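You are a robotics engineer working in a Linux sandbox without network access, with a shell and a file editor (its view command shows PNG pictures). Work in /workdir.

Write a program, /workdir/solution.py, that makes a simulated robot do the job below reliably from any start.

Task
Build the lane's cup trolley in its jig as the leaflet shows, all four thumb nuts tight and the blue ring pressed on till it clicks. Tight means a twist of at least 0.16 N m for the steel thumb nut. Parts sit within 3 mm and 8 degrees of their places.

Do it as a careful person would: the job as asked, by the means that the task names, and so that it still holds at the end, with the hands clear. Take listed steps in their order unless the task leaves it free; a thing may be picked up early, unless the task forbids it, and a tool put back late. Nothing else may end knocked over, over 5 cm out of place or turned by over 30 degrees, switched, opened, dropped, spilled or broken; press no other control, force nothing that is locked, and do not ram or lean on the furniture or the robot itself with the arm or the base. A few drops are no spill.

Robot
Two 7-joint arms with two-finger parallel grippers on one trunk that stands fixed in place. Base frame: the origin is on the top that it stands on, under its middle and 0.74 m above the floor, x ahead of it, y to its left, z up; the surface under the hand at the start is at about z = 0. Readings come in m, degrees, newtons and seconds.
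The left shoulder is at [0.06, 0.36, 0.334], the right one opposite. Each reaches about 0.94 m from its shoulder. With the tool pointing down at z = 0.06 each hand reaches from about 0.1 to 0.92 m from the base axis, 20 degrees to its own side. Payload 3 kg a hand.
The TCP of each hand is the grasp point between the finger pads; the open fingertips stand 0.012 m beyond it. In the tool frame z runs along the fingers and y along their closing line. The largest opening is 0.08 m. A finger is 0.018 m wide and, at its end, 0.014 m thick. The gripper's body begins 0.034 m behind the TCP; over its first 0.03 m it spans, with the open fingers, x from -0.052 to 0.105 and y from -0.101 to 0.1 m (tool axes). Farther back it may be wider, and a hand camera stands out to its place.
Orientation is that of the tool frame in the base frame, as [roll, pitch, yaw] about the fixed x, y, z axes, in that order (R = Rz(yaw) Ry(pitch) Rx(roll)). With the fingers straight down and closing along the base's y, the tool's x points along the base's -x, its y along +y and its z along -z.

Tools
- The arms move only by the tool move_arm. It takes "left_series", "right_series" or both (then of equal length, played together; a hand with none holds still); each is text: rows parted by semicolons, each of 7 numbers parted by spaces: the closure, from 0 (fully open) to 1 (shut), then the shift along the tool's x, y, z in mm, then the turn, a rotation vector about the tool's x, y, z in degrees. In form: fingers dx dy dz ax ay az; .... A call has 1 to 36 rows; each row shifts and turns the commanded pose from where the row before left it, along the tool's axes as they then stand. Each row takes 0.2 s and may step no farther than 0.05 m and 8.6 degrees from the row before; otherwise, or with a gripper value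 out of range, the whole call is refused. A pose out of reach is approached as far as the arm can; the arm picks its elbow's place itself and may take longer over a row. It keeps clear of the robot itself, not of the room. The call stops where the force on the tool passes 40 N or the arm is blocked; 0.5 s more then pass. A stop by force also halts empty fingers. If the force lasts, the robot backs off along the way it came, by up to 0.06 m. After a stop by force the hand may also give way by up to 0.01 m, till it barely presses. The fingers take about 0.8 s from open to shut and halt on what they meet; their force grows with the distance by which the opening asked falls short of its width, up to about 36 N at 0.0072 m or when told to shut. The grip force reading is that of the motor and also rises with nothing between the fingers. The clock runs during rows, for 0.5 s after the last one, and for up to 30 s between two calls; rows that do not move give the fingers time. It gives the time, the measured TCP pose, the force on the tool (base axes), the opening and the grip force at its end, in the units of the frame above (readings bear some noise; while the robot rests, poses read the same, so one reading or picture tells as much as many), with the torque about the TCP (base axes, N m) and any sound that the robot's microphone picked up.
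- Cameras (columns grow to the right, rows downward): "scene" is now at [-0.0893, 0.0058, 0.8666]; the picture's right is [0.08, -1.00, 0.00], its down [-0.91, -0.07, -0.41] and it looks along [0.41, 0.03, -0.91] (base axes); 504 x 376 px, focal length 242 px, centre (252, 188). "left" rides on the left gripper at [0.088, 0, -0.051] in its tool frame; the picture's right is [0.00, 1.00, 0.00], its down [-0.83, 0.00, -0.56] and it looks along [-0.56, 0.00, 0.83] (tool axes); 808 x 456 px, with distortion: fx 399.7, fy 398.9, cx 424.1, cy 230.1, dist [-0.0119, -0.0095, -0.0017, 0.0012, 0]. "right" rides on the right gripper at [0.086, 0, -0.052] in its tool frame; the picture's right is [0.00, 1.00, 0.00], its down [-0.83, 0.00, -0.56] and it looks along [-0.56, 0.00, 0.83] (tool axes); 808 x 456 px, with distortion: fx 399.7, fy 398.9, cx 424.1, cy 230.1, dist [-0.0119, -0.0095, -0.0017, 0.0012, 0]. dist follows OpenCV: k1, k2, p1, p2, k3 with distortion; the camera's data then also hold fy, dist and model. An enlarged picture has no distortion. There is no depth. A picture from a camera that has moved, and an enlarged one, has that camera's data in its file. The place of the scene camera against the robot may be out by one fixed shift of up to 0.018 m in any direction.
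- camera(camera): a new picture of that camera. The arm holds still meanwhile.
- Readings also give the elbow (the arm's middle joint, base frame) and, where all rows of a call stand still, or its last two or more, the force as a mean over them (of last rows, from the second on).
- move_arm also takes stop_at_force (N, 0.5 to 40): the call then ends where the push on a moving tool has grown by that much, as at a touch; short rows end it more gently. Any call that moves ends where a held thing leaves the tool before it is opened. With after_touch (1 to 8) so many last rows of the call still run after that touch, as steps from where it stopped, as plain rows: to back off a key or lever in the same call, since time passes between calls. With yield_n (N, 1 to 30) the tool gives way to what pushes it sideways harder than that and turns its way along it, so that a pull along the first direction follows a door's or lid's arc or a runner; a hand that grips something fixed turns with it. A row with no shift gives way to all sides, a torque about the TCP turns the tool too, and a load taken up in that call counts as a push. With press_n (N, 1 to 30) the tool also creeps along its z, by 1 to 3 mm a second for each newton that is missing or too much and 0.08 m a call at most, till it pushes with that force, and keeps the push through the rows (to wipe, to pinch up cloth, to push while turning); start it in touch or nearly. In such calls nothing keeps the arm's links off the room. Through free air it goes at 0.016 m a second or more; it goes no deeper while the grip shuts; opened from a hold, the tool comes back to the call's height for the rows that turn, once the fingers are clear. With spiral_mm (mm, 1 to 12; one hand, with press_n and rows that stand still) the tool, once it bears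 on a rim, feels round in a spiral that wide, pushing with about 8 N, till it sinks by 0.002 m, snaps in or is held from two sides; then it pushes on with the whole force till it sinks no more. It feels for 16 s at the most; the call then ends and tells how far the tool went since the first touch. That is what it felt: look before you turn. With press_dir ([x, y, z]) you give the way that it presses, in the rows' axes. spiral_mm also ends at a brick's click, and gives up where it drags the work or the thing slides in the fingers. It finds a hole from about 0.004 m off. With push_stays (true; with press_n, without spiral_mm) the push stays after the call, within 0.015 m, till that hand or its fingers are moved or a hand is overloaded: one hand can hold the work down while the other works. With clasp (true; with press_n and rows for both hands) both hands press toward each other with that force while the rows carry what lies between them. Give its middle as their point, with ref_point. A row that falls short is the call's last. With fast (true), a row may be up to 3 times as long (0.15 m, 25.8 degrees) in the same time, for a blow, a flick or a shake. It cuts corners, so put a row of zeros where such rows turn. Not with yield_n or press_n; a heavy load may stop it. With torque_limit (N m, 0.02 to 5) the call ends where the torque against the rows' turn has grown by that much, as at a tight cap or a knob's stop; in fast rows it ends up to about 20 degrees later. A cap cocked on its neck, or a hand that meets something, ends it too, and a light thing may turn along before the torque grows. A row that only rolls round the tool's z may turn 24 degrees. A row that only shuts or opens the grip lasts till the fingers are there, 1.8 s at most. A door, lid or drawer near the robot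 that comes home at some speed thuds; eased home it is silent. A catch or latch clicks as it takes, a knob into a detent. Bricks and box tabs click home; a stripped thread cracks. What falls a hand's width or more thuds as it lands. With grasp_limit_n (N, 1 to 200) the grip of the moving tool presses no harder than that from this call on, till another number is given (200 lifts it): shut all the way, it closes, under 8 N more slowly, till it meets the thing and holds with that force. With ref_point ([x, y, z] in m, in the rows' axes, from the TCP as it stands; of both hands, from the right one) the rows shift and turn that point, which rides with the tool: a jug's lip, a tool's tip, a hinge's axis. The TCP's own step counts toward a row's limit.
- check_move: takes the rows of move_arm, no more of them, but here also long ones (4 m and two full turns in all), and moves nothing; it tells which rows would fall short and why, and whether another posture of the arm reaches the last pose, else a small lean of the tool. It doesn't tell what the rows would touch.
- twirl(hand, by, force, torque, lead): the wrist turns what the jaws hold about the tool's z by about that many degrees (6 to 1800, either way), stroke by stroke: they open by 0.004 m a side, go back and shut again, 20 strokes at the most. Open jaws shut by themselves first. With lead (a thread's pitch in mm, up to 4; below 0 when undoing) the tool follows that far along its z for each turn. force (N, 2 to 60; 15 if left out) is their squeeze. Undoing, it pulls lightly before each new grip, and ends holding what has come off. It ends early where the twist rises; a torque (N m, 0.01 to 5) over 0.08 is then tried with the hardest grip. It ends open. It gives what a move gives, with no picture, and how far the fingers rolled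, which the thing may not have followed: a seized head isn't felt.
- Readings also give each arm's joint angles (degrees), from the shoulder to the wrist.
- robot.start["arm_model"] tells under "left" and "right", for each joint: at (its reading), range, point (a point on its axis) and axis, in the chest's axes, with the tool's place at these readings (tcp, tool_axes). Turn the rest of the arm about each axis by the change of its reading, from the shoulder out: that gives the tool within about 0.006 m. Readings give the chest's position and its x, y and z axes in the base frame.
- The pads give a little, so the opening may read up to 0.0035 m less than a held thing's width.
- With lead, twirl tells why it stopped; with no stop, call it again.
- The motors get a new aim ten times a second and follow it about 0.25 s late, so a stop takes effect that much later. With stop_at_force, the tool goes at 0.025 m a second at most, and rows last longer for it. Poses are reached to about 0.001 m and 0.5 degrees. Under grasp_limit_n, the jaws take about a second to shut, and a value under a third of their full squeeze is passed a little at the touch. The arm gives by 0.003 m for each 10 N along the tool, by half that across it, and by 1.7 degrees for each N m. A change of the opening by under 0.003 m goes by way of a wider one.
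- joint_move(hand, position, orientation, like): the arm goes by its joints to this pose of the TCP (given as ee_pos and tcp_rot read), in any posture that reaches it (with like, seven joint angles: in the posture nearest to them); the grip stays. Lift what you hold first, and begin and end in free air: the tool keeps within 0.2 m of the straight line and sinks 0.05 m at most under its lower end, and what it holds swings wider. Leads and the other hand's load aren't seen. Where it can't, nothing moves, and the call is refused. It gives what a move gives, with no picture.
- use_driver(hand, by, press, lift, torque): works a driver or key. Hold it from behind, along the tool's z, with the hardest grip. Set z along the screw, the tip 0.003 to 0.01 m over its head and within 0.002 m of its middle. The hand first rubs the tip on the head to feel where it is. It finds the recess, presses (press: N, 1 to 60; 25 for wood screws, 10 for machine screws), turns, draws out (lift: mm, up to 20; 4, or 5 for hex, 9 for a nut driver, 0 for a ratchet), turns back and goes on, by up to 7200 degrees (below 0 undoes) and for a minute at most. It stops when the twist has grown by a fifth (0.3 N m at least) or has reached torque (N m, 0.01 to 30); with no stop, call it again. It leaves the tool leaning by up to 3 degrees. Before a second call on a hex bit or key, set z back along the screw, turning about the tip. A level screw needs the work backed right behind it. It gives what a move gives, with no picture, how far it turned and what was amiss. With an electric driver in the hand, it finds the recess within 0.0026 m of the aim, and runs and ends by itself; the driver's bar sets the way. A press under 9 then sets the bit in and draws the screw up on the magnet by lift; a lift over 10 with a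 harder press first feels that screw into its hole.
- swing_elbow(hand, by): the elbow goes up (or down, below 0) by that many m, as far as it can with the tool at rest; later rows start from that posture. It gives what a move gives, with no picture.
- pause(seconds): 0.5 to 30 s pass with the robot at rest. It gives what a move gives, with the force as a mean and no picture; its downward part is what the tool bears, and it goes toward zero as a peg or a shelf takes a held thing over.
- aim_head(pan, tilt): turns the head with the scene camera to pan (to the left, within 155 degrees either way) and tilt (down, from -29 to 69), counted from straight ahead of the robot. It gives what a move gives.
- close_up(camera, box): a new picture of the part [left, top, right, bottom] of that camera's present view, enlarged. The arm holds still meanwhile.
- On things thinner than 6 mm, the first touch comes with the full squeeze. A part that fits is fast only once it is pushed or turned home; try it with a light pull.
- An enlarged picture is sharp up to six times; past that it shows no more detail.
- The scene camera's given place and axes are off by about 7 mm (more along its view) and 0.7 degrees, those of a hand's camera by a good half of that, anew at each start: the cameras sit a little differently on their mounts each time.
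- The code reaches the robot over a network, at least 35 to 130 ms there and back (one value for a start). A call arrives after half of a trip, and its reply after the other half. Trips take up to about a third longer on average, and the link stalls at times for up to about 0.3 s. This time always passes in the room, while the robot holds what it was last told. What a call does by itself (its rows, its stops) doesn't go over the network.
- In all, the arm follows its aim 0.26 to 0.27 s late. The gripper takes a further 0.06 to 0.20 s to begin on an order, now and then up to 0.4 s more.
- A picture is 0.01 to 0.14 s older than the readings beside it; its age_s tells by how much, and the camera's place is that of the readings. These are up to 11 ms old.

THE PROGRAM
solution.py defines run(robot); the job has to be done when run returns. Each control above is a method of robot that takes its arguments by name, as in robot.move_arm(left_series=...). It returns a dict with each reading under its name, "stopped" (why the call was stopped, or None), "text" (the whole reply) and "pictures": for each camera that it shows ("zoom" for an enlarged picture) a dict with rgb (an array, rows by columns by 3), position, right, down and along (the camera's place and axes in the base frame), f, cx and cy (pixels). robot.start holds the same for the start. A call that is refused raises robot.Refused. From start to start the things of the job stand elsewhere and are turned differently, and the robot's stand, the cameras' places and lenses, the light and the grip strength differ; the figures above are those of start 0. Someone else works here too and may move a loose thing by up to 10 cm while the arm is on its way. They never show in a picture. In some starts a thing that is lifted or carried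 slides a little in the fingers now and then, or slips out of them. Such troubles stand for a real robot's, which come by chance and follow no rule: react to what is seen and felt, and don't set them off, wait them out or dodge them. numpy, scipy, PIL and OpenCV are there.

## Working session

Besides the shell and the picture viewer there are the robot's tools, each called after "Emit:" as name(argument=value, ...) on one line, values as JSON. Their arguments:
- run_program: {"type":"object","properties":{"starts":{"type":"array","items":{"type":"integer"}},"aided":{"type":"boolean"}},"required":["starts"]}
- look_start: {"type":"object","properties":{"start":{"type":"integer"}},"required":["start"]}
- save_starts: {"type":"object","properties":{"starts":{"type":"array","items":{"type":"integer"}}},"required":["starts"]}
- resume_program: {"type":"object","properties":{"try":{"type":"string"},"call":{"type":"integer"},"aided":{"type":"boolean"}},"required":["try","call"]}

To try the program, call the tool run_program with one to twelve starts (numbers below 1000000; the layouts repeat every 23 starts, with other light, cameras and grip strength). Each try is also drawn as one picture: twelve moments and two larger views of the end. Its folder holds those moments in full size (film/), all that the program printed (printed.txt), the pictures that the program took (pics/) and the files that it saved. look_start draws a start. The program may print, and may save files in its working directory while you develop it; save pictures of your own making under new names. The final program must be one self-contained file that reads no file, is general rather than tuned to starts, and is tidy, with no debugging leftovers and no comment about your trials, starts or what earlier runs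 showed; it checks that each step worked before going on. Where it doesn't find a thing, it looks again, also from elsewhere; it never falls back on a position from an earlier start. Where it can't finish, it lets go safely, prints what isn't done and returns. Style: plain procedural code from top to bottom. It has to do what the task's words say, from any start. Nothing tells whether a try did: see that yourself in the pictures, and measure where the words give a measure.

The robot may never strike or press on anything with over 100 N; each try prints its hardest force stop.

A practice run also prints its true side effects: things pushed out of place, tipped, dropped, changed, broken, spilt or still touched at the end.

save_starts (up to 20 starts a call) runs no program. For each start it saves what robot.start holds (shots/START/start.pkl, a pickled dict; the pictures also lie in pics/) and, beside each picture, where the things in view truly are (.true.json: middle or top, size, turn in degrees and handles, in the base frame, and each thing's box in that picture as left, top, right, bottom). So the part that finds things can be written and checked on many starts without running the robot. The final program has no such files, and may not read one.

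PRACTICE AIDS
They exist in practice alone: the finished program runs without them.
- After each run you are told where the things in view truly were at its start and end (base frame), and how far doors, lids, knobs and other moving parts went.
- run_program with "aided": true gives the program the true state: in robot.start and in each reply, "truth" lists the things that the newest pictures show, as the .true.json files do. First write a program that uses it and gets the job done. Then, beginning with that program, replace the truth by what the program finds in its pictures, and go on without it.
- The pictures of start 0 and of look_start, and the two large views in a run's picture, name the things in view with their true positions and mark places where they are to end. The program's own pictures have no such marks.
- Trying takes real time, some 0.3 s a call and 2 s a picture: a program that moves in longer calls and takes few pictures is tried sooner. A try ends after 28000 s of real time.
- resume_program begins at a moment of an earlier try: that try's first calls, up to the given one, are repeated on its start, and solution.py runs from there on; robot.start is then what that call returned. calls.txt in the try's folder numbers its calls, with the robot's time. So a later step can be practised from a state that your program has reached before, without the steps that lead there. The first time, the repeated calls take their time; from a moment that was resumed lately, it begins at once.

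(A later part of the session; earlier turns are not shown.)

```bash
cd /workdir; wc -l src/*.py; cat src/10_head.py src/20_kin.py
```

```text
   88 src/10_head.py
  224 src/20_kin.py
  176 src/30_move.py
  234 src/40_see.py
  259 src/45_parts.py
  135 src/50_look.py
  271 src/60_work.py
   17 src/70_run.py
 1404 total
"""Builds the cup trolley in its jig, in the order of the leaflet.

Lengths are in metres and angles in degrees. The jig's frame has x along the
chassis and y from the tag's socket toward the leaflet. A hand's yaw is the
compass direction in which its camera looks when the fingers point down.
"""
import cv2
import numpy as np
from scipy import ndimage
from scipy.optimize import least_squares
from scipy.spatial.transform import Rotation

# The arms.
SIDE = {"right": 1, "left": -1}
OTHER = {"right": "left", "left": "right"}
UPPER_ARM, FOREARM, KNEE, WRIST, FLANGE = 0.316, 0.384, 0.0825, 0.088, 0.207
PARK = np.array([38.0, -58.0, 0.0, 116.0, 0.0, 122.0, 0.0])
OPENING, FINGERTIP = 0.08, 0.012
HOVER = 0.125

# How far the hand can lean at the bench, toward its camera (below 0) and away from it.
LEANS = (0, 12, -12, 24, -21, -30, 45, 55)

# Balls that cover a right arm: link, x, y, z, radius.
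BALLS = np.array([
    [0, 0, 0, -0.285, 0.104], [0, 0, 0, -0.225, 0.104], [0, 0, 0, -0.12, 0.066],
    [0, 0, 0.07, 0, 0.062], [0, 0, -0.07, 0, 0.062], [0, 0, 0, 0, 0.062],
    [1, 0, 0, 0.11, 0.068], [1, 0, 0, 0.19, 0.06], [1, 0.01, 0, 0.27, 0.062],
    [1, KNEE, 0.055, UPPER_ARM, 0.058], [1, KNEE, -0.055, UPPER_ARM, 0.058],
    [2, 0, 0, -0.32, 0.066], [2, 0, 0, -0.24, 0.06], [2, 0, 0.04, -0.18, 0.052],
    [2, 0, 0.085, -0.09, 0.036], [2, 0, 0.08, 0, 0.05], [2, 0, 0.01, 0, 0.052],
    [3, 0, 0, -0.035, 0.05], [3, 0, 0, 0.03, 0.05], [3, 0, 0, 0.09, 0.048],
    [4, 0, 0.072, -0.067, 0.034], [4, 0, 0.036, -0.067, 0.034], [4, 0, 0, -0.067, 0.034],
    [4, 0, -0.036, -0.067, 0.034], [4, 0, -0.072, -0.067, 0.034],
    [4, 0.014, 0.089, -0.046, 0.016], [4, 0.014, -0.089, -0.046, 0.016],
    [4, -0.014, 0.089, -0.046, 0.016], [4, -0.014, -0.089, -0.046, 0.016],
    [4, -0.034, 0, -0.066, 0.019], [4, 0.045, 0, -0.08, 0.024], [4, 0.082, 0, -0.06, 0.024],
    [4, 0, 0, -0.002, 0.014]])
MAST = np.array([[0, 0, 0.015, 0.052], [0, 0, 0.055, 0.04]]
                + [[x, y, 0.095, 0.014] for x in np.linspace(-0.07, 0.063, 8) for y in (-0.011, 0.011)]
                + [[-0.16 * s, 0, 0.09 + 0.74 * s, 0.024] for s in np.linspace(0, 1, 25)]
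                + [[-0.13, 0, 0.86, 0.08]])

# The leaflet's stand and the wall behind it, from the foot of the leaflet.
LEAFLET_HEIGHT, LEAFLET_LEAN, LEAFLET_LENGTH, WALL_BEHIND = 0.265, 27.0, 0.42, 0.22

# The parts: width where they are gripped, radius and height, and the TCP's height over their foot.
PARTS = {
    "clamp": dict(width=0.016, radius=0.0095, height=0.016, grip=0.02),
    "tag": dict(width=0.014, radius=0.007, height=0.02, grip=0.02),
    "bush": dict(width=0.012, radius=0.0095, height=0.026, grip=0.022),
    "wheel": dict(width=0.032, radius=0.016, height=0.014, grip=0.015),
    "deck": dict(width=0.052, radius=0.026, height=0.015, grip=0.0185),
    "nut": dict(width=0.022, radius=0.0115, height=0.014, grip=0.0145),
    "ring": dict(width=0.06, radius=0.031, height=0.022, grip=0.019),
}

# The round parts: their cylinders from the foot up (radius, from, to), the bore's radius at the foot and
# at the top, and the tilts at which they can come to rest.
SHAPES = {
    "tag": ([(0.007, 0, 0.02)], (0, 0), (0, 90)),
    "bush": ([(0.0095, 0, 0.005), (0.006, 0.005, 0.026)], (0.0035, 0.0035), (0, 99.5, 180)),
    "wheel": ([(0.016, 0, 0.014)], (0.0105, 0.0105), (0, 90)),
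    "nut": ([(0.007, 0, 0.004), (0.011, 0.004, 0.014)], (0.004, 0.0033), (0, 47, 90, 180)),
    "ring": ([(0.0305, 0, 0.022)], (0.025, 0.028), (0, 90)),
}

# The bench's colour, and each coloured part's range of hues and least saturation.
BENCH = np.array([0.45, 0.62, 0.61])
COLOURS = {"tag": (-15, 10, 0.33), "wheel": (11, 32, 0.33), "bush": (33, 95, 0.22), "clamp": (105, 150, 0.33),
           "ring": (211, 245, 0.3)}
CLAMP_LENGTH, DECK_DISC, DECK_HOLE, SOCKET = 0.052, 0.021, 0.0036, 0.0105
PLATE, CHASSIS = np.array([0.0994, 0.0595]), np.array([0.0746, 0.0396])
PLATE_TOP, CHASSIS_TOP, STUD_TOP, DECK_THICKNESS = 0.008, 0.016, 0.059, 0.005
STUDS = [(-0.0563, 0.0294), (0.0563, 0.0294), (-0.0563, -0.0294), (0.0563, -0.0294)]

# The leaflet's steps: part, its place in the jig, and its foot's height at the first touch and when seated.
STEPS = ([("clamp", (0, 0.01), 0.028, 0.016), ("tag", (0, -0.025), 0.022, 0.016)]
         + [("bush", stud, STUD_TOP, 0.016) for stud in STUDS]
         + [("wheel", stud, 0.042, 0.022) for stud in STUDS]
         + [("deck", (0, 0), STUD_TOP, 0.042)]
         + [("nut", stud, STUD_TOP, 0.047) for stud in STUDS]
         + [("ring", (0, 0), 0.057, 0.047)])

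# The nuts: the yaw, from the way that the arm points, at which a stroke begins; its length; the torque to reach.
WOUND_BACK, STROKE, NUT_PITCH, PROOF_TORQUE = {"left": 85, "right": 177}, 264, 0.0015, 0.2


# ---------------------------------------------------------------- geometry

def turn(axis, angle):
    """Rotation matrices about the x (0), y (1) or z (2) axis."""
    angle = np.radians(angle)
    i, j = (axis + 1) % 3, (axis + 2) % 3
    matrix = np.zeros(np.shape(angle) + (3, 3))
    matrix[..., axis, axis] = 1
    matrix[..., i, i] = matrix[..., j, j] = np.cos(angle)
    matrix[..., j, i] = np.sin(angle)
    matrix[..., i, j] = -np.sin(angle)
    return matrix


def pointing_down(yaw):
    return turn(2, yaw) @ np.diag([-1.0, 1.0, -1.0])


def yaw_of(axes):
    return np.degrees(np.arctan2(-axes[1, 0], -axes[0, 0]))


def wrap(angle, period=360.0):
    return (angle + period / 2) % period - period / 2


def norm(vectors):
    return np.linalg.norm(vectors, axis=-1)


def unit(vectors):
    return vectors / np.maximum(norm(vectors), 1e-12)[..., None]


def at_height(point, z):
    return np.array([point[0], point[1], z])


def from_frame(frame, points):
    """Points given in a frame (x, y, yaw) on the bench, in base axes."""
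    return np.asarray(points, float) @ turn(2, frame[2]).T + [frame[0], frame[1], 0]


def to_frame(frame, points):
    return (np.asarray(points, float) - [frame[0], frame[1], 0]) @ turn(2, frame[2])


# ---------------------------------------------------------------- postures

def links(job, hand, joints):
    """Origins and axes of the shoulder, upper arm, wrist, flange and tool."""
    side = SIDE[hand]
    column = turn(2, side * joints[..., 0])
    upper = column @ turn(1, joints[..., 1]) @ turn(2, side * joints[..., 2])
    fore = upper @ turn(1, joints[..., 3])
    rolled = fore @ turn(2, side * joints[..., 4])
    bent = rolled @ turn(1, joints[..., 5])
    tool = bent @ turn(2, side * joints[..., 6])
    shoulder = job["shoulder"][hand] + 0 * upper[..., 0]
    wrist = shoulder + upper @ [KNEE, 0, UPPER_ARM] + fore @ [-KNEE, 0, FOREARM]
    flange = wrist - WRIST * bent[..., 0]
    tcp = flange + FLANGE * tool[..., 2]
    return np.stack([shoulder, shoulder, wrist, flange, tcp], -2), np.stack([column, upper, rolled, bent, tool], -3)


def ball_centres(job, hand, joints):
    origins, axes = links(job, hand, joints)
    link = BALLS[:, 0].astype(int)
    offsets = BALLS[:, 1:4] * [1, SIDE[hand], 1]
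    return origins[..., link, :] + np.einsum("...kij,kj->...ki", axes[..., link, :, :], offsets)


def postures(job, hand, position, axes):
    """Joint angles for tool poses, by wrist branch, shoulder lean and last joint; nan where there are none."""
    side = SIDE[hand]
    last = np.arange(job["limits"][6, 0] + 8, job["limits"][6, 1] - 6, 6.0)
    bent = axes[..., None, :, :] @ turn(2, -side * last)
    reach = np.asarray(position)[..., None, :] - FLANGE * bent[..., 2] + WRIST * bent[..., 0] - job["shoulder"][hand]
    a, b = np.hypot(UPPER_ARM, KNEE), np.hypot(FOREARM, KNEE)
    found = []
    with np.errstate(invalid="ignore"):
        elbow = np.degrees(np.arccos((norm(reach) ** 2 - a * a - b * b) / (2 * a * b))
                           + np.arctan2(KNEE, UPPER_ARM) + np.arctan2(KNEE, FOREARM))
        in_fore = np.array([KNEE, 0, UPPER_ARM]) @ turn(1, elbow) + [-KNEE, 0, FOREARM]
        in_bent = np.einsum("...i,...ij->...j", reach, bent)
        for branch in (1, -1):
            bend = np.degrees(branch * np.arccos(in_fore[..., 2] / np.hypot(in_bent[..., 0], in_bent[..., 2]))
                              - np.arctan2(in_bent[..., 0], in_bent[..., 2]))
            rolled = bent @ turn(1, -bend)
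            in_rolled = np.einsum("...i,...ij->...j", reach, rolled) * np.sign(in_fore[..., :1])
            roll = -np.degrees(np.arctan2(in_rolled[..., 1], in_rolled[..., 0]))
            upper = rolled @ turn(2, -roll) @ turn(1, -elbow)
            for lean in (1, -1):
                found.append(np.stack([
                    side * np.degrees(np.arctan2(lean * upper[..., 1, 2], lean * upper[..., 0, 2])),
                    lean * np.degrees(np.arccos(np.clip(upper[..., 2, 2], -1, 1))),
                    side * np.degrees(np.arctan2(lean * upper[..., 2, 1], -lean * upper[..., 2, 0])),
                    elbow, side * roll, wrap(bend - 80) + 80, last + 0 * elbow], -1))
    return np.stack(found, 1).reshape(len(axes), 2, 2, len(last), 7)


def slack(job, joints):
    """How far each joint is from the end of its range."""
    return np.nan_to_num(np.minimum(joints - job["limits"][:, 0], job["limits"][:, 1] - joints), nan=-1)


def swivel(job, hand, joints):
    """How far the elbow leans out of the upright plane through shoulder and wrist."""
    origins, axes = links(job, hand, joints)
    line = unit(origins[..., 2, :] - origins[..., 0, :])
    across = unit(np.cross(line, [0, 0, 1]))
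    elbow = axes[..., 1, :, :] @ [KNEE, 0, UPPER_ARM]
    return np.abs(np.degrees(np.arctan2((elbow * across).sum(-1), (elbow * np.cross(across, line)).sum(-1))))


def room_gap(job, hand, joints):
    """Least distance of the arm from the leaflet, the wall and the bench."""
    centres = ball_centres(job, hand, joints)[..., 6:, :]
    along, back, up = np.moveaxis(to_frame(job["leaflet"], centres), -1, 0)
    lean = np.radians(LEAFLET_LEAN)
    outside = np.stack([up * np.sin(lean) - back * np.cos(lean), up - LEAFLET_HEIGHT, np.abs(along) - LEAFLET_LENGTH / 2])
    leaflet = np.maximum(outside.max(0), 0.8 * np.sqrt((np.maximum(outside, 0) ** 2).sum(0)))
    bench = np.where(BALLS[6:, 0] < 3, up - 0.08, 1)
    return (np.minimum(np.minimum(leaflet, WALL_BEHIND - back), bench) - BALLS[6:, 4]).min(-1)


def robot_gap(job, hand, joints):
    """Least distance of the arm from its own shoulder, the mast and the parked other arm."""
    centres = ball_centres(job, hand, joints)
    other = ball_centres(job, OTHER[hand], PARK)
    fixed = np.vstack([MAST, np.c_[other, BALLS[:, 4]]])
    moving = centres[..., 6:, :]
    squared = (moving ** 2).sum(-1)[..., None] - 2 * moving @ fixed[:, :3].T + (fixed[:, :3] ** 2).sum(-1)
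    outer = np.sqrt(np.maximum(squared, 0)) - BALLS[6:, 4, None] - fixed[:, 3]
    own = norm(centres[..., 15:, None, :] - centres[..., None, :8, :]) - BALLS[15:, 4, None] - BALLS[:8, 4]
    folded = norm(centres[..., 20:, None, :] - centres[..., None, 11:15, :]) - BALLS[20:, 4, None] - BALLS[11:15, 4]
    return np.minimum(np.minimum(outer.min((-1, -2)), own.min((-1, -2))), folded.min((-1, -2)) + 0.02)


def posture_cost(job, hand, joints):
    """Low for an upright elbow with room to spare; infinite for a posture that can't be had."""
    cost = np.full(joints.shape[:-1], np.inf)
    spare = slack(job, joints)
    valid = (spare.min(-1) > 2.5) & (np.abs(joints[..., 4]) < 100)
    valid[valid] = swivel(job, hand, joints[valid]) < 70
    joints, spare = joints[valid], spare[valid]
    room, robot = room_gap(job, hand, joints), robot_gap(job, hand, joints)
    cost[valid] = np.where(
        (room > 0.006) & (robot > 0.001),
        swivel(job, hand, joints) * 0.6 + (np.maximum(0, 14 - spare) ** 2).sum(-1) * 0.15
        + np.maximum(0, 0.04 - room) * 1500 + np.maximum(0, 0.04 - robot) * 1500
        + np.maximum(0, 40 - joints[:, 3]) + np.maximum(0, np.abs(joints[:, 4]) - 45) * 0.2
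        + np.maximum(0, np.abs(joints[:, 2]) - 90) * 0.2,
        np.inf)
    return cost


def drawn_back(position, axes, height=HOVER):
    """Where the TCP comes to a height when it leaves midway between straight up and straight back."""
    way = [0, 0, 1] - axes[..., 2]
    return position + way * np.maximum(0, height - position[..., 2:]) / way[..., 2:]


def ranked_postures(job, hand, targets, axes, penalty):
    """The best posture for each tool pose from which the tool can go straight down to it.

    Gives (cost, hand, index of the pose, joint angles before going down), best first.
    """
    allowed = np.flatnonzero(np.isfinite(penalty))
    targets, axes = targets[allowed], axes[allowed]
    if not len(allowed):
        return []
    starts = drawn_back(targets, axes)
    high = postures(job, hand, starts, axes)
    cost = posture_cost(job, hand, high)
    for stage in ((starts + targets) / 2, targets):
        low = postures(job, hand, stage, axes)
        crossed = np.abs(low[:, :, ::-1] - high).sum(-1) < np.abs(low - high).sum(-1)
        low = np.where(crossed[..., None], low[:, :, ::-1], low)
        low[~np.isfinite(cost)] = np.nan
        cost = np.maximum(cost, posture_cost(job, hand, low))
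    cost = cost + 0.04 * np.nan_to_num(np.abs(high - joint_angles(job, hand)).sum(-1))
    cost, high = cost.reshape(len(allowed), -1), high.reshape(len(allowed), -1, 7)
    options = [(cost[i, k] + penalty[allowed[i]], hand, allowed[i], high[i, k]) for i, k in enumerate(cost.argmin(1))]
    return sorted((option for option in options if np.isfinite(option[0])), key=lambda option: option[0])


def clearances(job, hand, joints):
    """The arm's distances from the room and from the robot, and the hand's height over the bench."""
    lowest = (ball_centres(job, hand, joints)[:, 17:, 2] - BALLS[17:, 4]).min(1)
    return np.array([room_gap(job, hand, joints).min(), robot_gap(job, hand, joints).min(), lowest.min()])


def way_is_clear(job, hand, start, end, least):
    """Whether the straight way in joint space keeps the least clearances and near the tool's straight line."""
    way = np.linspace(start, end, 30)
    tcp = links(job, hand, way)[0][:, 4]
    line = unit(tcp[-1] - tcp[0])
    stray = norm(np.cross(tcp - tcp[0], line)) if line.any() else norm(tcp - tcp[0])
    return (tcp[:, 2].min() > min(tcp[0, 2], tcp[-1, 2]) - 0.035 and stray.max() < 0.17
            and (clearances(job, hand, way) > least).all())


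def route(job, hand, start, end):
    """Postures to pass through on the way to `end`, or None."""
    least = np.minimum([0.025, 0.012, 0.1], clearances(job, hand, np.array([start, end])) - 0.004)
    if way_is_clear(job, hand, start, end, least):
        return [end]
    rng = np.random.default_rng(0)
    for attempt in range(600):
        spread = 8 + attempt / 12
        shares = np.sort(rng.uniform(0.1, 0.9, 1 + attempt // 200))
        stops = [start + share * (end - start) + rng.normal(0, spread, 7) for share in shares]
        legs = [start] + stops + [end]
        if all(slack(job, stop).min() > 8 for stop in stops) and all(
                way_is_clear(job, hand, a, b, least) for a, b in zip(legs, legs[1:])):
            return legs[1:]
    return None


def joint_angles(job, hand):
    return np.array(job["now"][hand + "_joint angles"], float)
```

```bash
cd /workdir; cat src/30_move.py src/40_see.py
```

```text
# ---------------------------------------------------------------- moving

def tool_pose(job, hand):
    now = job["now"]
    return np.array(now[hand + "_ee_pos"]), Rotation.from_euler("xyz", now[hand + "_tcp_rot"], degrees=True).as_matrix()


def note(job, hand, reply):
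    """Keeps the readings, and the pose from which the hand's next rows will count."""
    job["now"] = reply
    if reply["stopped"] or "commanded pose is now the measured one" in reply["text"]:
        job["aim"][hand] = tool_pose(job, hand)
    return reply


def series(job, hand, position, axes, step):
    """Rows that take the commanded pose straight to another."""
    start, present = job["aim"][hand]
    rotation = Rotation.from_matrix(present.T @ axes).as_rotvec(degrees=True)
    count = int(max(1, np.ceil(norm(position - start) / step), np.ceil(norm(rotation) / 7)))
    rows = []
    for _ in range(count):
        shift = present.T @ (position - start) / count * 1000
        rows.append(" ".join(f"{value:.3f}" for value in (job["closure"][hand], *shift, *rotation / count)))
        present = present @ Rotation.from_rotvec(rotation / count, degrees=True).as_matrix()
    return ";".join(rows)


def slide(robot, job, hand, position, axes=None, step=0.02, **options):
    """A short straight move of the tool."""
    axes = job["aim"][hand][1] if axes is None else axes
    rows = series(job, hand, position, axes, step)
    job["aim"][hand] = position, axes
    return note(job, hand, robot.move_arm(**{hand + "_series": rows}, **options))


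def line_up(robot, job, hand, position, axes):
    """A straight move, after which the aim is corrected by what the arm missed."""
    slide(robot, job, hand, position, axes)
    for _ in range(2):
        reached, turned = tool_pose(job, hand)
        if norm((position - reached)[:2]) < 0.0005 and abs(wrap(yaw_of(axes) - yaw_of(turned))) < 0.3:
            break
        aim, aim_axes = job["aim"][hand]
        slide(robot, job, hand, aim + at_height(position - reached, 0), turn(2, yaw_of(axes) - yaw_of(turned)) @ aim_axes)


def stay(robot, job, hand, count=1, **options):
    rows = ";".join([f"{job['closure'][hand]:.3f} 0 0 0 0 0 0"] * count)
    return note(job, hand, robot.move_arm(**{hand + "_series": rows}, **options))


def set_fingers(robot, job, hand, width, **options):
    job["closure"][hand] = float(np.clip(1 - width / OPENING, 0, 1))
    return stay(robot, job, hand, **options)[hand + "_grip_width"]


def back_out(robot, job, hand):
    """Draws the tool back to the height at which it travels."""
    position, axes = job["aim"][hand]
    if position[2] < HOVER - 0.002:
        slide(robot, job, hand, drawn_back(position, axes))


def swing(robot, job, hand, joints, splits=2):
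    """One leg by the joints, taken in halves if the robot won't take it whole; tells whether it got there."""
    origins, axes = links(job, hand, joints)
    orientation = Rotation.from_matrix(axes[4]).as_euler("xyz", degrees=True)
    try:
        reply = robot.joint_move(hand=hand, position=origins[4].tolist(), orientation=orientation.tolist(),
                                 like=joints.tolist())
    except robot.Refused:
        return (splits > 0 and swing(robot, job, hand, (joint_angles(job, hand) + joints) / 2, splits - 1)
                and swing(robot, job, hand, joints, splits - 1))
    job["aim"][hand] = origins[4], axes[4]
    return not note(job, hand, reply)["stopped"]


def travel(robot, job, hand, joints):
    """Takes the arm through free air to a posture; tells whether it got there."""
    stops = route(job, hand, joint_angles(job, hand), joints)
    return stops is not None and all(swing(robot, job, hand, stop) for stop in stops)


def park(robot, job, hand):
    """Folds the arm up out of the other's way and out of the scene camera's view."""
    if norm(tool_pose(job, hand)[0] - links(job, hand, PARK)[0][4]) < 0.03:
        return
    back_out(robot, job, hand)
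    for _ in range(3):
        if travel(robot, job, hand, PARK):
            return
        slide(robot, job, hand, job["aim"][hand][0] + [0, 0, 0.05])
    raise RuntimeError(f"the {hand} arm can't be folded away")


def reach(robot, job, hands, targets, axes, penalty, limit=np.inf):
    """Brings a hand over the handiest of the tool poses; gives the hand and the pose's index."""
    targets, failed = np.broadcast_to(targets, (len(axes), 3)), []
    options = [(cost + 25 * (hand != hands[0]), hand, index, joints)
               for hand in hands for cost, _, index, joints in ranked_postures(job, hand, targets, axes, penalty)]
    for cost, hand, index, joints in sorted(options, key=lambda option: option[0]):
        if cost > limit or len(failed) > 10:
            break
        if any(hand == tried and np.trace(axes[index].T @ near) > 2.85 for tried, near in failed):
            continue
        park(robot, job, OTHER[hand])
        back_out(robot, job, hand)
        if travel(robot, job, hand, joints):
            rows = series(job, hand, targets[index], axes[index], 0.02)
            if targets[index, 2] > HOVER or "every row is in reach" in robot.check_move(**{hand + "_series": rows})["text"]:
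                return hand, index
        failed.append((hand, axes[index]))
    return None, None


# ---------------------------------------------------------------- room for the fingers

def grid(xs, ys):
    return np.stack(np.meshgrid(xs, ys, [0.0], indexing="ij"), -1).reshape(-1, 3)


def posts_of(kind, foot, axes):
    """A part as upright posts: x, y, top, radius."""
    part = PARTS[kind]
    if kind == "deck":
        sheet = grid(np.linspace(-0.067, 0.067, 12), np.linspace(-0.032, 0.032, 6)) + [0, 0, DECK_THICKNESS]
        return np.c_[foot + np.vstack([[0, 0, part["height"]], sheet]) @ axes.T, [part["radius"]] + [0.009] * len(sheet)]
    middles = foot + (grid(np.linspace(-0.018, 0.018, 4) if kind == "clamp" else [0], [0]) + middle_of(kind)) @ axes.T
    radius = part["radius"] if axes[2, 2] > 0.9 else np.hypot(part["radius"], part["height"] / 2)
    top = (foot + outline_of(kind) @ axes.T)[:, 2].max()
    return np.array([(x, y, top, radius) for x, y, _ in middles])


def obstacles(job, without=None):
    """Posts for the jig, what is built in it and the loose things."""
    jig = job["jig"]
    plate = grid(np.linspace(-0.093, 0.093, 16), np.linspace(-0.0525, 0.0525, 9)) + [0, 0, 0.014]
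    studs = [(*stud, STUD_TOP) for stud in STUDS]
    posts = [np.c_[from_frame(jig, plate), [0.009] * len(plate)], np.c_[from_frame(jig, studs), [0.004] * 4]]
    posts += [posts_of(kind, from_frame(jig, (*place, seat)), turn(2, jig[2])) for kind, place, _, seat in job["built"]]
    posts += [thing["clutter"] if thing is without else posts_of(thing["kind"], thing["foot"], thing["axes"])
              for thing in job["things"]]
    return np.vstack(posts)


def hand_gap(posts, targets, axes, width):
    """Least distance of the gripper from the posts on its way down to each tool pose."""
    targets = np.broadcast_to(targets, (len(axes), 3))
    posts = np.vstack([posts * [1, 1, share, 1] for share in (1, 0.5)])
    x, y, z = np.einsum("npi,nij->jnp", posts[:, :3] - targets[:, None], axes)
    half, gaps = np.reshape(width, (-1, 1)) / 2, []
    for x_from, x_to, y_from, y_to, front in [(-0.0095, 0.0095, half, half + 0.015, FINGERTIP),
                                              (-0.011, 0.011, half, half + 0.027, -0.01),
                                              (-0.034, 0.034, 0, 0.102, -0.034),
                                              (-0.053, 0, 0, 0.06, -0.047),
                                              (0, 0.075, 0, 0.05, -0.034),
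                                              (0, 0.106, 0, 0.05, -0.045)]:
        beside = np.hypot(np.maximum(0, np.maximum(x_from - x, x - x_to)),
                          np.maximum(0, np.maximum(y_from - np.abs(y), np.abs(y) - y_to))) - posts[:, 3]
        gaps.append(np.maximum(beside, 2 * (z - front - posts[:, 3] * np.abs(axes[:, 2, :1]))).min(1))
    return np.min(gaps, 0)


def lowest_tcp(axes):
    """How high over the bench the TCP must stay with the hand leaning like this."""
    corners = np.array([[0.009, 0, FINGERTIP], [-0.009, 0, FINGERTIP], [-0.053, 0, -0.047], [0.106, 0, -0.045]])
    return 0.0015 - (axes[..., 2, :] @ corners.T).min(-1)


def crowding(posts, targets, axes, width):
    """A cost for each tool pose that grows as the gripper comes near other things."""
    gap = hand_gap(posts, targets, axes, width)
    return np.where(gap > -0.004, 1e5 * np.maximum(0, 0.012 - gap) ** 2 + 3e4 * np.maximum(0, 0.002 - gap), np.inf)


# ---------------------------------------------------------------- pictures

def balanced(rgb):
    """A picture with its colours scaled so that the bench has a set colour."""
    rgb = rgb.astype(np.float32) / 255
    coarse = cv2.blur(rgb, (5, 5))[::4, ::4].copy()
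    hue, saturation, value = np.moveaxis(cv2.cvtColor(coarse, cv2.COLOR_RGB2HSV), -1, 0)
    bench = coarse[(np.abs(hue - 170) < 35) & (saturation > 0.15) & (value > 0.15)]
    if len(bench) < 200:
        return rgb
    tint = np.median(bench / bench.sum(1, keepdims=True), 0)
    return (rgb * BENCH / tint / np.percentile(bench.sum(1), 70)).astype(np.float32)


def view_of(picture, rgb):
    """A balanced picture with its camera, and its pixels sorted by colour."""
    u, _, v = np.linalg.svd(np.array([picture["right"], picture["down"], picture["along"]]).T)
    smooth = cv2.GaussianBlur(rgb, (0, 0), 0.9)
    hue, saturation, value = np.moveaxis(cv2.cvtColor(smooth, cv2.COLOR_RGB2HSV), -1, 0)
    hue = wrap(hue - 150) + 150
    colours = {kind: (hue > low) & (hue < high) & (saturation > least) & (value > 0.08)
               for kind, (low, high, least) in COLOURS.items()}
    coloured = np.any(list(colours.values()), 0)
    teal = (np.minimum(smooth[..., 1], smooth[..., 2]) - smooth[..., 0]) / np.maximum(value, 0.05)
    bench = (np.clip((teal - 0.09) / 0.1, 0, 1) * ~coloured).astype(np.float32)
    return dict(rgb=smooth, value=value.copy(), colours=colours, bench=bench, grey=(1 - bench) * ~coloured,
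                place=np.array(picture["position"], float), axes=u @ v, f=picture["f"],
                centre=np.array([picture["cx"], picture["cy"]]), clear_rows=len(rgb))


def remounted(view, fix):
    """The view with its camera shifted and turned in its own axes."""
    return dict(view, place=view["place"] + view["axes"] @ fix[:3],
                axes=view["axes"] @ Rotation.from_rotvec(fix[3:]).as_matrix())


def stitched(tiles):
    """One view from enlarged pictures that a camera took without moving."""
    f = tiles[0]["f"]
    corners = np.array([[-tile["cx"] * f / tile["f"], -tile["cy"] * f / tile["f"]] for tile in tiles])
    size = (corners.max(0) - corners.min(0)).astype(int) + tiles[0]["rgb"].shape[1::-1]
    canvas = np.zeros((size[1], size[0], 3), np.float32)
    for tile, corner in zip(tiles, corners - corners.min(0)):
        shift = np.c_[np.eye(2) * f / tile["f"], corner]
        cv2.warpAffine(balanced(tile["rgb"]), shift, tuple(size.tolist()), canvas, borderMode=cv2.BORDER_TRANSPARENT)
    return view_of(dict(tiles[0], cx=-corners[:, 0].min(), cy=-corners[:, 1].min()), canvas)


def project(view, points):
    seen = (points - view["place"]) @ view["axes"]
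    return view["centre"] + view["f"] * seen[..., :2] / np.maximum(seen[..., 2:], 1e-3)


def on_level(view, pixels, z):
    """Where the rays through pixels meet a level plane."""
    slopes = (np.asarray(pixels, float) - view["centre"]) / view["f"]
    rays = slopes @ view["axes"][:, :2].T + view["axes"][:, 2]
    return view["place"] + rays * (z - view["place"][2]) / np.minimum(rays[..., 2:], -1e-6)


def in_picture(view, pixels, margin=1):
    return ((pixels >= margin) & (pixels <= np.array(view["value"].shape[::-1]) - 1 - margin)).all(-1)


def sample(image, pixels):
    """The image's values at an array of pixels, two levels deep; 0 outside."""
    return cv2.remap(image, pixels.astype(np.float32), None, cv2.INTER_LINEAR)


def from_above(view, middle, half, cell, z):
    """A level grid about a point, and the view's bench, grey and value layers over it."""
    steps = np.arange(-round(half / cell), round(half / cell) + 1) * cell
    points = grid(steps, steps).reshape(len(steps), len(steps), 3) + at_height(middle, z)
    pixels = project(view, points)
    return (points, *(sample(view[layer], pixels) for layer in ("bench", "grey", "value")))


def mean_over(layer, cell, radius, inside):
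    """The layer's mean over a shape, given as a test on x and y, centred on each cell."""
    steps = np.arange(-round(radius / cell), round(radius / cell) + 1) * cell
    kernel = inside(*np.meshgrid(steps, steps, indexing="ij")).astype(np.float32)
    return cv2.filter2D(layer.astype(np.float32), -1, kernel / kernel.sum(), borderType=cv2.BORDER_CONSTANT)


def ring_mean(layer, cell, inner, outer, heading=0, spread=181):
    return mean_over(layer, cell, outer, lambda x, y: (np.hypot(x, y) >= inner) & (np.hypot(x, y) <= outer)
                     & (np.abs(wrap(np.degrees(np.arctan2(y, x)) - heading)) < spread))


def beyond_box(x, y, yaw, half):
    """How far points lie outside a turned rectangle."""
    cos, sin = np.cos(np.radians(yaw)), np.sin(np.radians(yaw))
    return np.maximum(np.abs(x * cos + y * sin) - half[0], np.abs(y * cos - x * sin) - half[1])


def peaks(score, least, size):
    found = np.argwhere((score > least) & (score == ndimage.maximum_filter(score, size)))
    return sorted(map(tuple, found), key=lambda cell: -score[cell])


def circle(radius, z, count=24):
    angles = np.linspace(0, 2 * np.pi, count, endpoint=False)
    return np.c_[radius * np.cos(angles), radius * np.sin(angles), np.full(count, z)]


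# ---------------------------------------------------------------- the jig and the leaflet

def find_jig(view, middle, half, cell, yaws):
    """The best match for a dark frame with bench around it and the chassis in it: score and frame."""
    points, bench, grey, value = from_above(view, middle, half, cell, PLATE_TOP)
    dark = grey * np.clip((0.55 - value) / 0.15, 0, 1)
    best = (-np.inf, None)
    for yaw in yaws:
        score = (mean_over(dark, cell, 0.14, lambda x, y: np.abs(beyond_box(x, y, yaw, PLATE) + 0.007) < 0.006)
                 + mean_over(bench, cell, 0.14, lambda x, y: np.abs(beyond_box(x, y, yaw, PLATE) - 0.007) < 0.006)
                 - mean_over(bench, cell, 0.14, lambda x, y: beyond_box(x, y, yaw, CHASSIS) < 0))
        at = np.unravel_index(score.argmax(), score.shape)
        best = max(best, (score[at], (*points[at][:2], yaw)), key=lambda match: match[0])
    return best


def find_leaflet(view, jig):
    """The frame at the middle of the leaflet's foot, which runs along one side of the jig; or None."""
    along, out = np.arange(-0.4, 0.4, 0.002), np.arange(0.07, 0.4, 0.002)
    best = (0.5, None)
    for yaw in jig[2] + np.arange(-8, 9, 2.0)[:, None] + [0, 180]:
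        for frame in ((jig[0], jig[1], heading) for heading in yaw):
            pixels = project(view, from_frame(frame, grid(along, out)).reshape(len(along), len(out), 3))
            bench, paper = sample(view["bench"], pixels), sample(view["grey"] * (view["value"] > 0.4), pixels)
            step = np.minimum(np.roll(bench, 3, 1), np.roll(paper, -2, 1))[:, 3:-3]
            step = ndimage.uniform_filter(step, (round(LEAFLET_LENGTH / 0.002), 3), mode="constant")
            i, j = np.unravel_index(step.argmax(), step.shape)
            if step[i, j] > best[0]:
                best = step[i, j], (*from_frame(frame, [along[i], out[j + 3], 0])[:2], wrap(frame[2]))
    return best[1]


def on_leaflet(job, view, point):
    """Whether the camera sees the leaflet where it would see this point."""
    camera, point = to_frame(job["leaflet"], [view["place"], point])
    normal = turn(0, -LEAFLET_LEAN) @ [0, 1, 0]
    share = -(camera @ normal) / ((point - camera) @ normal)
    hit = camera + share * (point - camera)
    return 0 < share < 1.05 and abs(hit[0]) < LEAFLET_LENGTH / 2 + 0.005 and hit[2] < LEAFLET_HEIGHT + 0.01


def box_edges(half, z, count=30):
    """Points on a level rectangle, with their outward normals."""
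    shares = np.linspace(-0.92, 0.92, count)
    points = np.vstack([grid(shares, [1]), grid(shares, [-1]), grid([1], shares), grid([-1], shares)])
    return points * [*half, 0] + [0, 0, z], np.repeat([[0, 1, 0], [0, -1, 0], [1, 0, 0], [-1, 0, 0]], count, 0)


def find_edges(view, points, normals, signs, reach):
    """The sharpest edge across each point: its pixel, the direction across it, and whether it is plain to see.

    A sign says that the outside is the brighter (1), the darker (-1) or either (0).
    """
    pixels = project(view, points)
    across = unit(project(view, points + 1e-4 * np.cross(normals, [0, 0, 1])) - pixels)[:, ::-1] * [-1, 1]
    across *= np.sign(((project(view, points + 1e-4 * normals) - pixels) * across).sum(1))[:, None]
    steps = np.arange(-reach - 0.5, reach + 0.6, 0.5)
    strips = pixels[:, None] + steps[:, None] * across[:, None]
    slope = np.gradient(sample(view["rgb"], strips), axis=1)
    slope = np.where(signs[:, None] == 0, norm(slope) / np.sqrt(3), slope[..., 1] * signs[:, None])
    rows, top = np.arange(len(points)), slope[:, 1:-1].argmax(1) + 1
    before, peak, after = (slope[rows, top + k] for k in (-1, 0, 1))
    offsets = steps[top] + 0.5 * np.clip(0.5 * (before - after) / np.minimum(before - 2 * peak + after, -1e-9), -1, 1)
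    return pixels + offsets[:, None] * across, across, (peak > 0.006) & in_picture(view, strips, 3).all(1)


def fit_edges(views, guess, place, prior, reaches):
    """Fits a model's numbers to the edges in some views; gives them and the share of the edges that agree.

    place(numbers, view) gives the view as it is to be read, and the model's points, normals, signs and visibility.
    """
    def misses(numbers):
        placed = (place(numbers, view) for view in views)
        return np.concatenate([((project(view, points) - pixels) * across).sum(1)[plain]
                               for (view, points, *_), (pixels, across, plain) in zip(placed, edges)])

    numbers = np.array(guess, float)
    for reach in reaches:
        edges, expected = [], 0
        for view in views:
            view, points, normals, signs, visible = place(numbers, view)
            pixels, across, plain = find_edges(view, points, normals, signs, reach)
            edges.append((pixels, across, plain & visible))
            expected += (visible & in_picture(view, project(view, points), 6)).sum()
        numbers = least_squares(lambda x: np.r_[misses(x), (x - guess) * prior], numbers, x_scale=1e-3,
                                loss="cauchy", f_scale=max(0.4, reach / 6), max_nfev=20).x
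    return numbers, (np.abs(misses(numbers)) < 0.8).sum() / max(expected, 40)


def place_jig(numbers, view):
    """The plate's and the chassis's edges for a camera fix, the plate's frame and the chassis's."""
    view = remounted(view, numbers[:6])
    plate, chassis = ((x, y, np.degrees(yaw)) for x, y, yaw in (numbers[6:9], numbers[6:9] + numbers[9:12]))
    (rim, normals), top = box_edges(PLATE, PLATE_TOP), box_edges(CHASSIS, CHASSIS_TOP)[0]
    points = np.vstack([from_frame(plate, rim), from_frame(chassis, top)])
    normals, signs = np.tile(normals @ turn(2, plate[2]).T, (2, 1)), np.repeat([1, -1], len(rim))
    return view, points, normals, signs, (signs < 0) | (((view["place"] - points) * normals).sum(1) < 0)


def socket_first(views, jig):
    """The jig's frame, turned round if the tag's socket shows at the other side of the chassis."""
    frames, matches = [jig, (jig[0], jig[1], wrap(jig[2] + 180))], []
    for frame in frames:
        rim = from_frame(frame, circle(SOCKET, STEPS[1][2], 48) + [*STEPS[1][1], 0])
        found = [(view, *find_edges(view, rim, unit(rim - rim.mean(0)), np.zeros(48), 4)) for view in views]
        matches.append(sum((plain & (norm(pixels - project(view, rim)) < 1.2)).sum() for view, pixels, _, plain in found))
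    log('socket', matches)  # dev
    return frames[int(matches[1] > 1.5 * matches[0])]


def fit_jig(views, jig):
    """A hand camera's fix and the chassis's frame from views of the jig, or None."""
    matches = [find_jig(view, jig, 0.18, 0.002, jig[2] + np.arange(-4, 5, 2.0)) for view in views]
    views = [(view, frame) for view, (score, frame) in zip(views, matches) if score > 1.1]
    if len(views) < 3:
        return None
    shifts = np.vstack([np.c_[-view["axes"][:2], np.eye(2)] for view, _ in views] + [0.05 * np.eye(3, 5)])
    start = np.linalg.lstsq(shifts, np.r_[np.ravel([frame[:2] for _, frame in views]), 0, 0, 0], rcond=None)[0]
    guess = np.r_[start[:3], 0, 0, 0, start[3:], np.radians(np.mean([frame[2] for _, frame in views])), 0, 0, 0]
    prior = np.r_[[30] * 3, [60] * 3, [1] * 3, [300, 300, 30]]
    numbers, share = fit_edges([view for view, _ in views], guess, place_jig, prior, (9, 6, 4, 2, 2))
    x, y, yaw = numbers[6:9] + numbers[9:12]
    log('jig fit', numbers * 1000, np.degrees(yaw), share, len(views))  # dev
    if share < 0.35:
        return None
    return numbers[:6], socket_first([remounted(view, numbers[:6]) for view, _ in views], (x, y, np.degrees(yaw)))
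```

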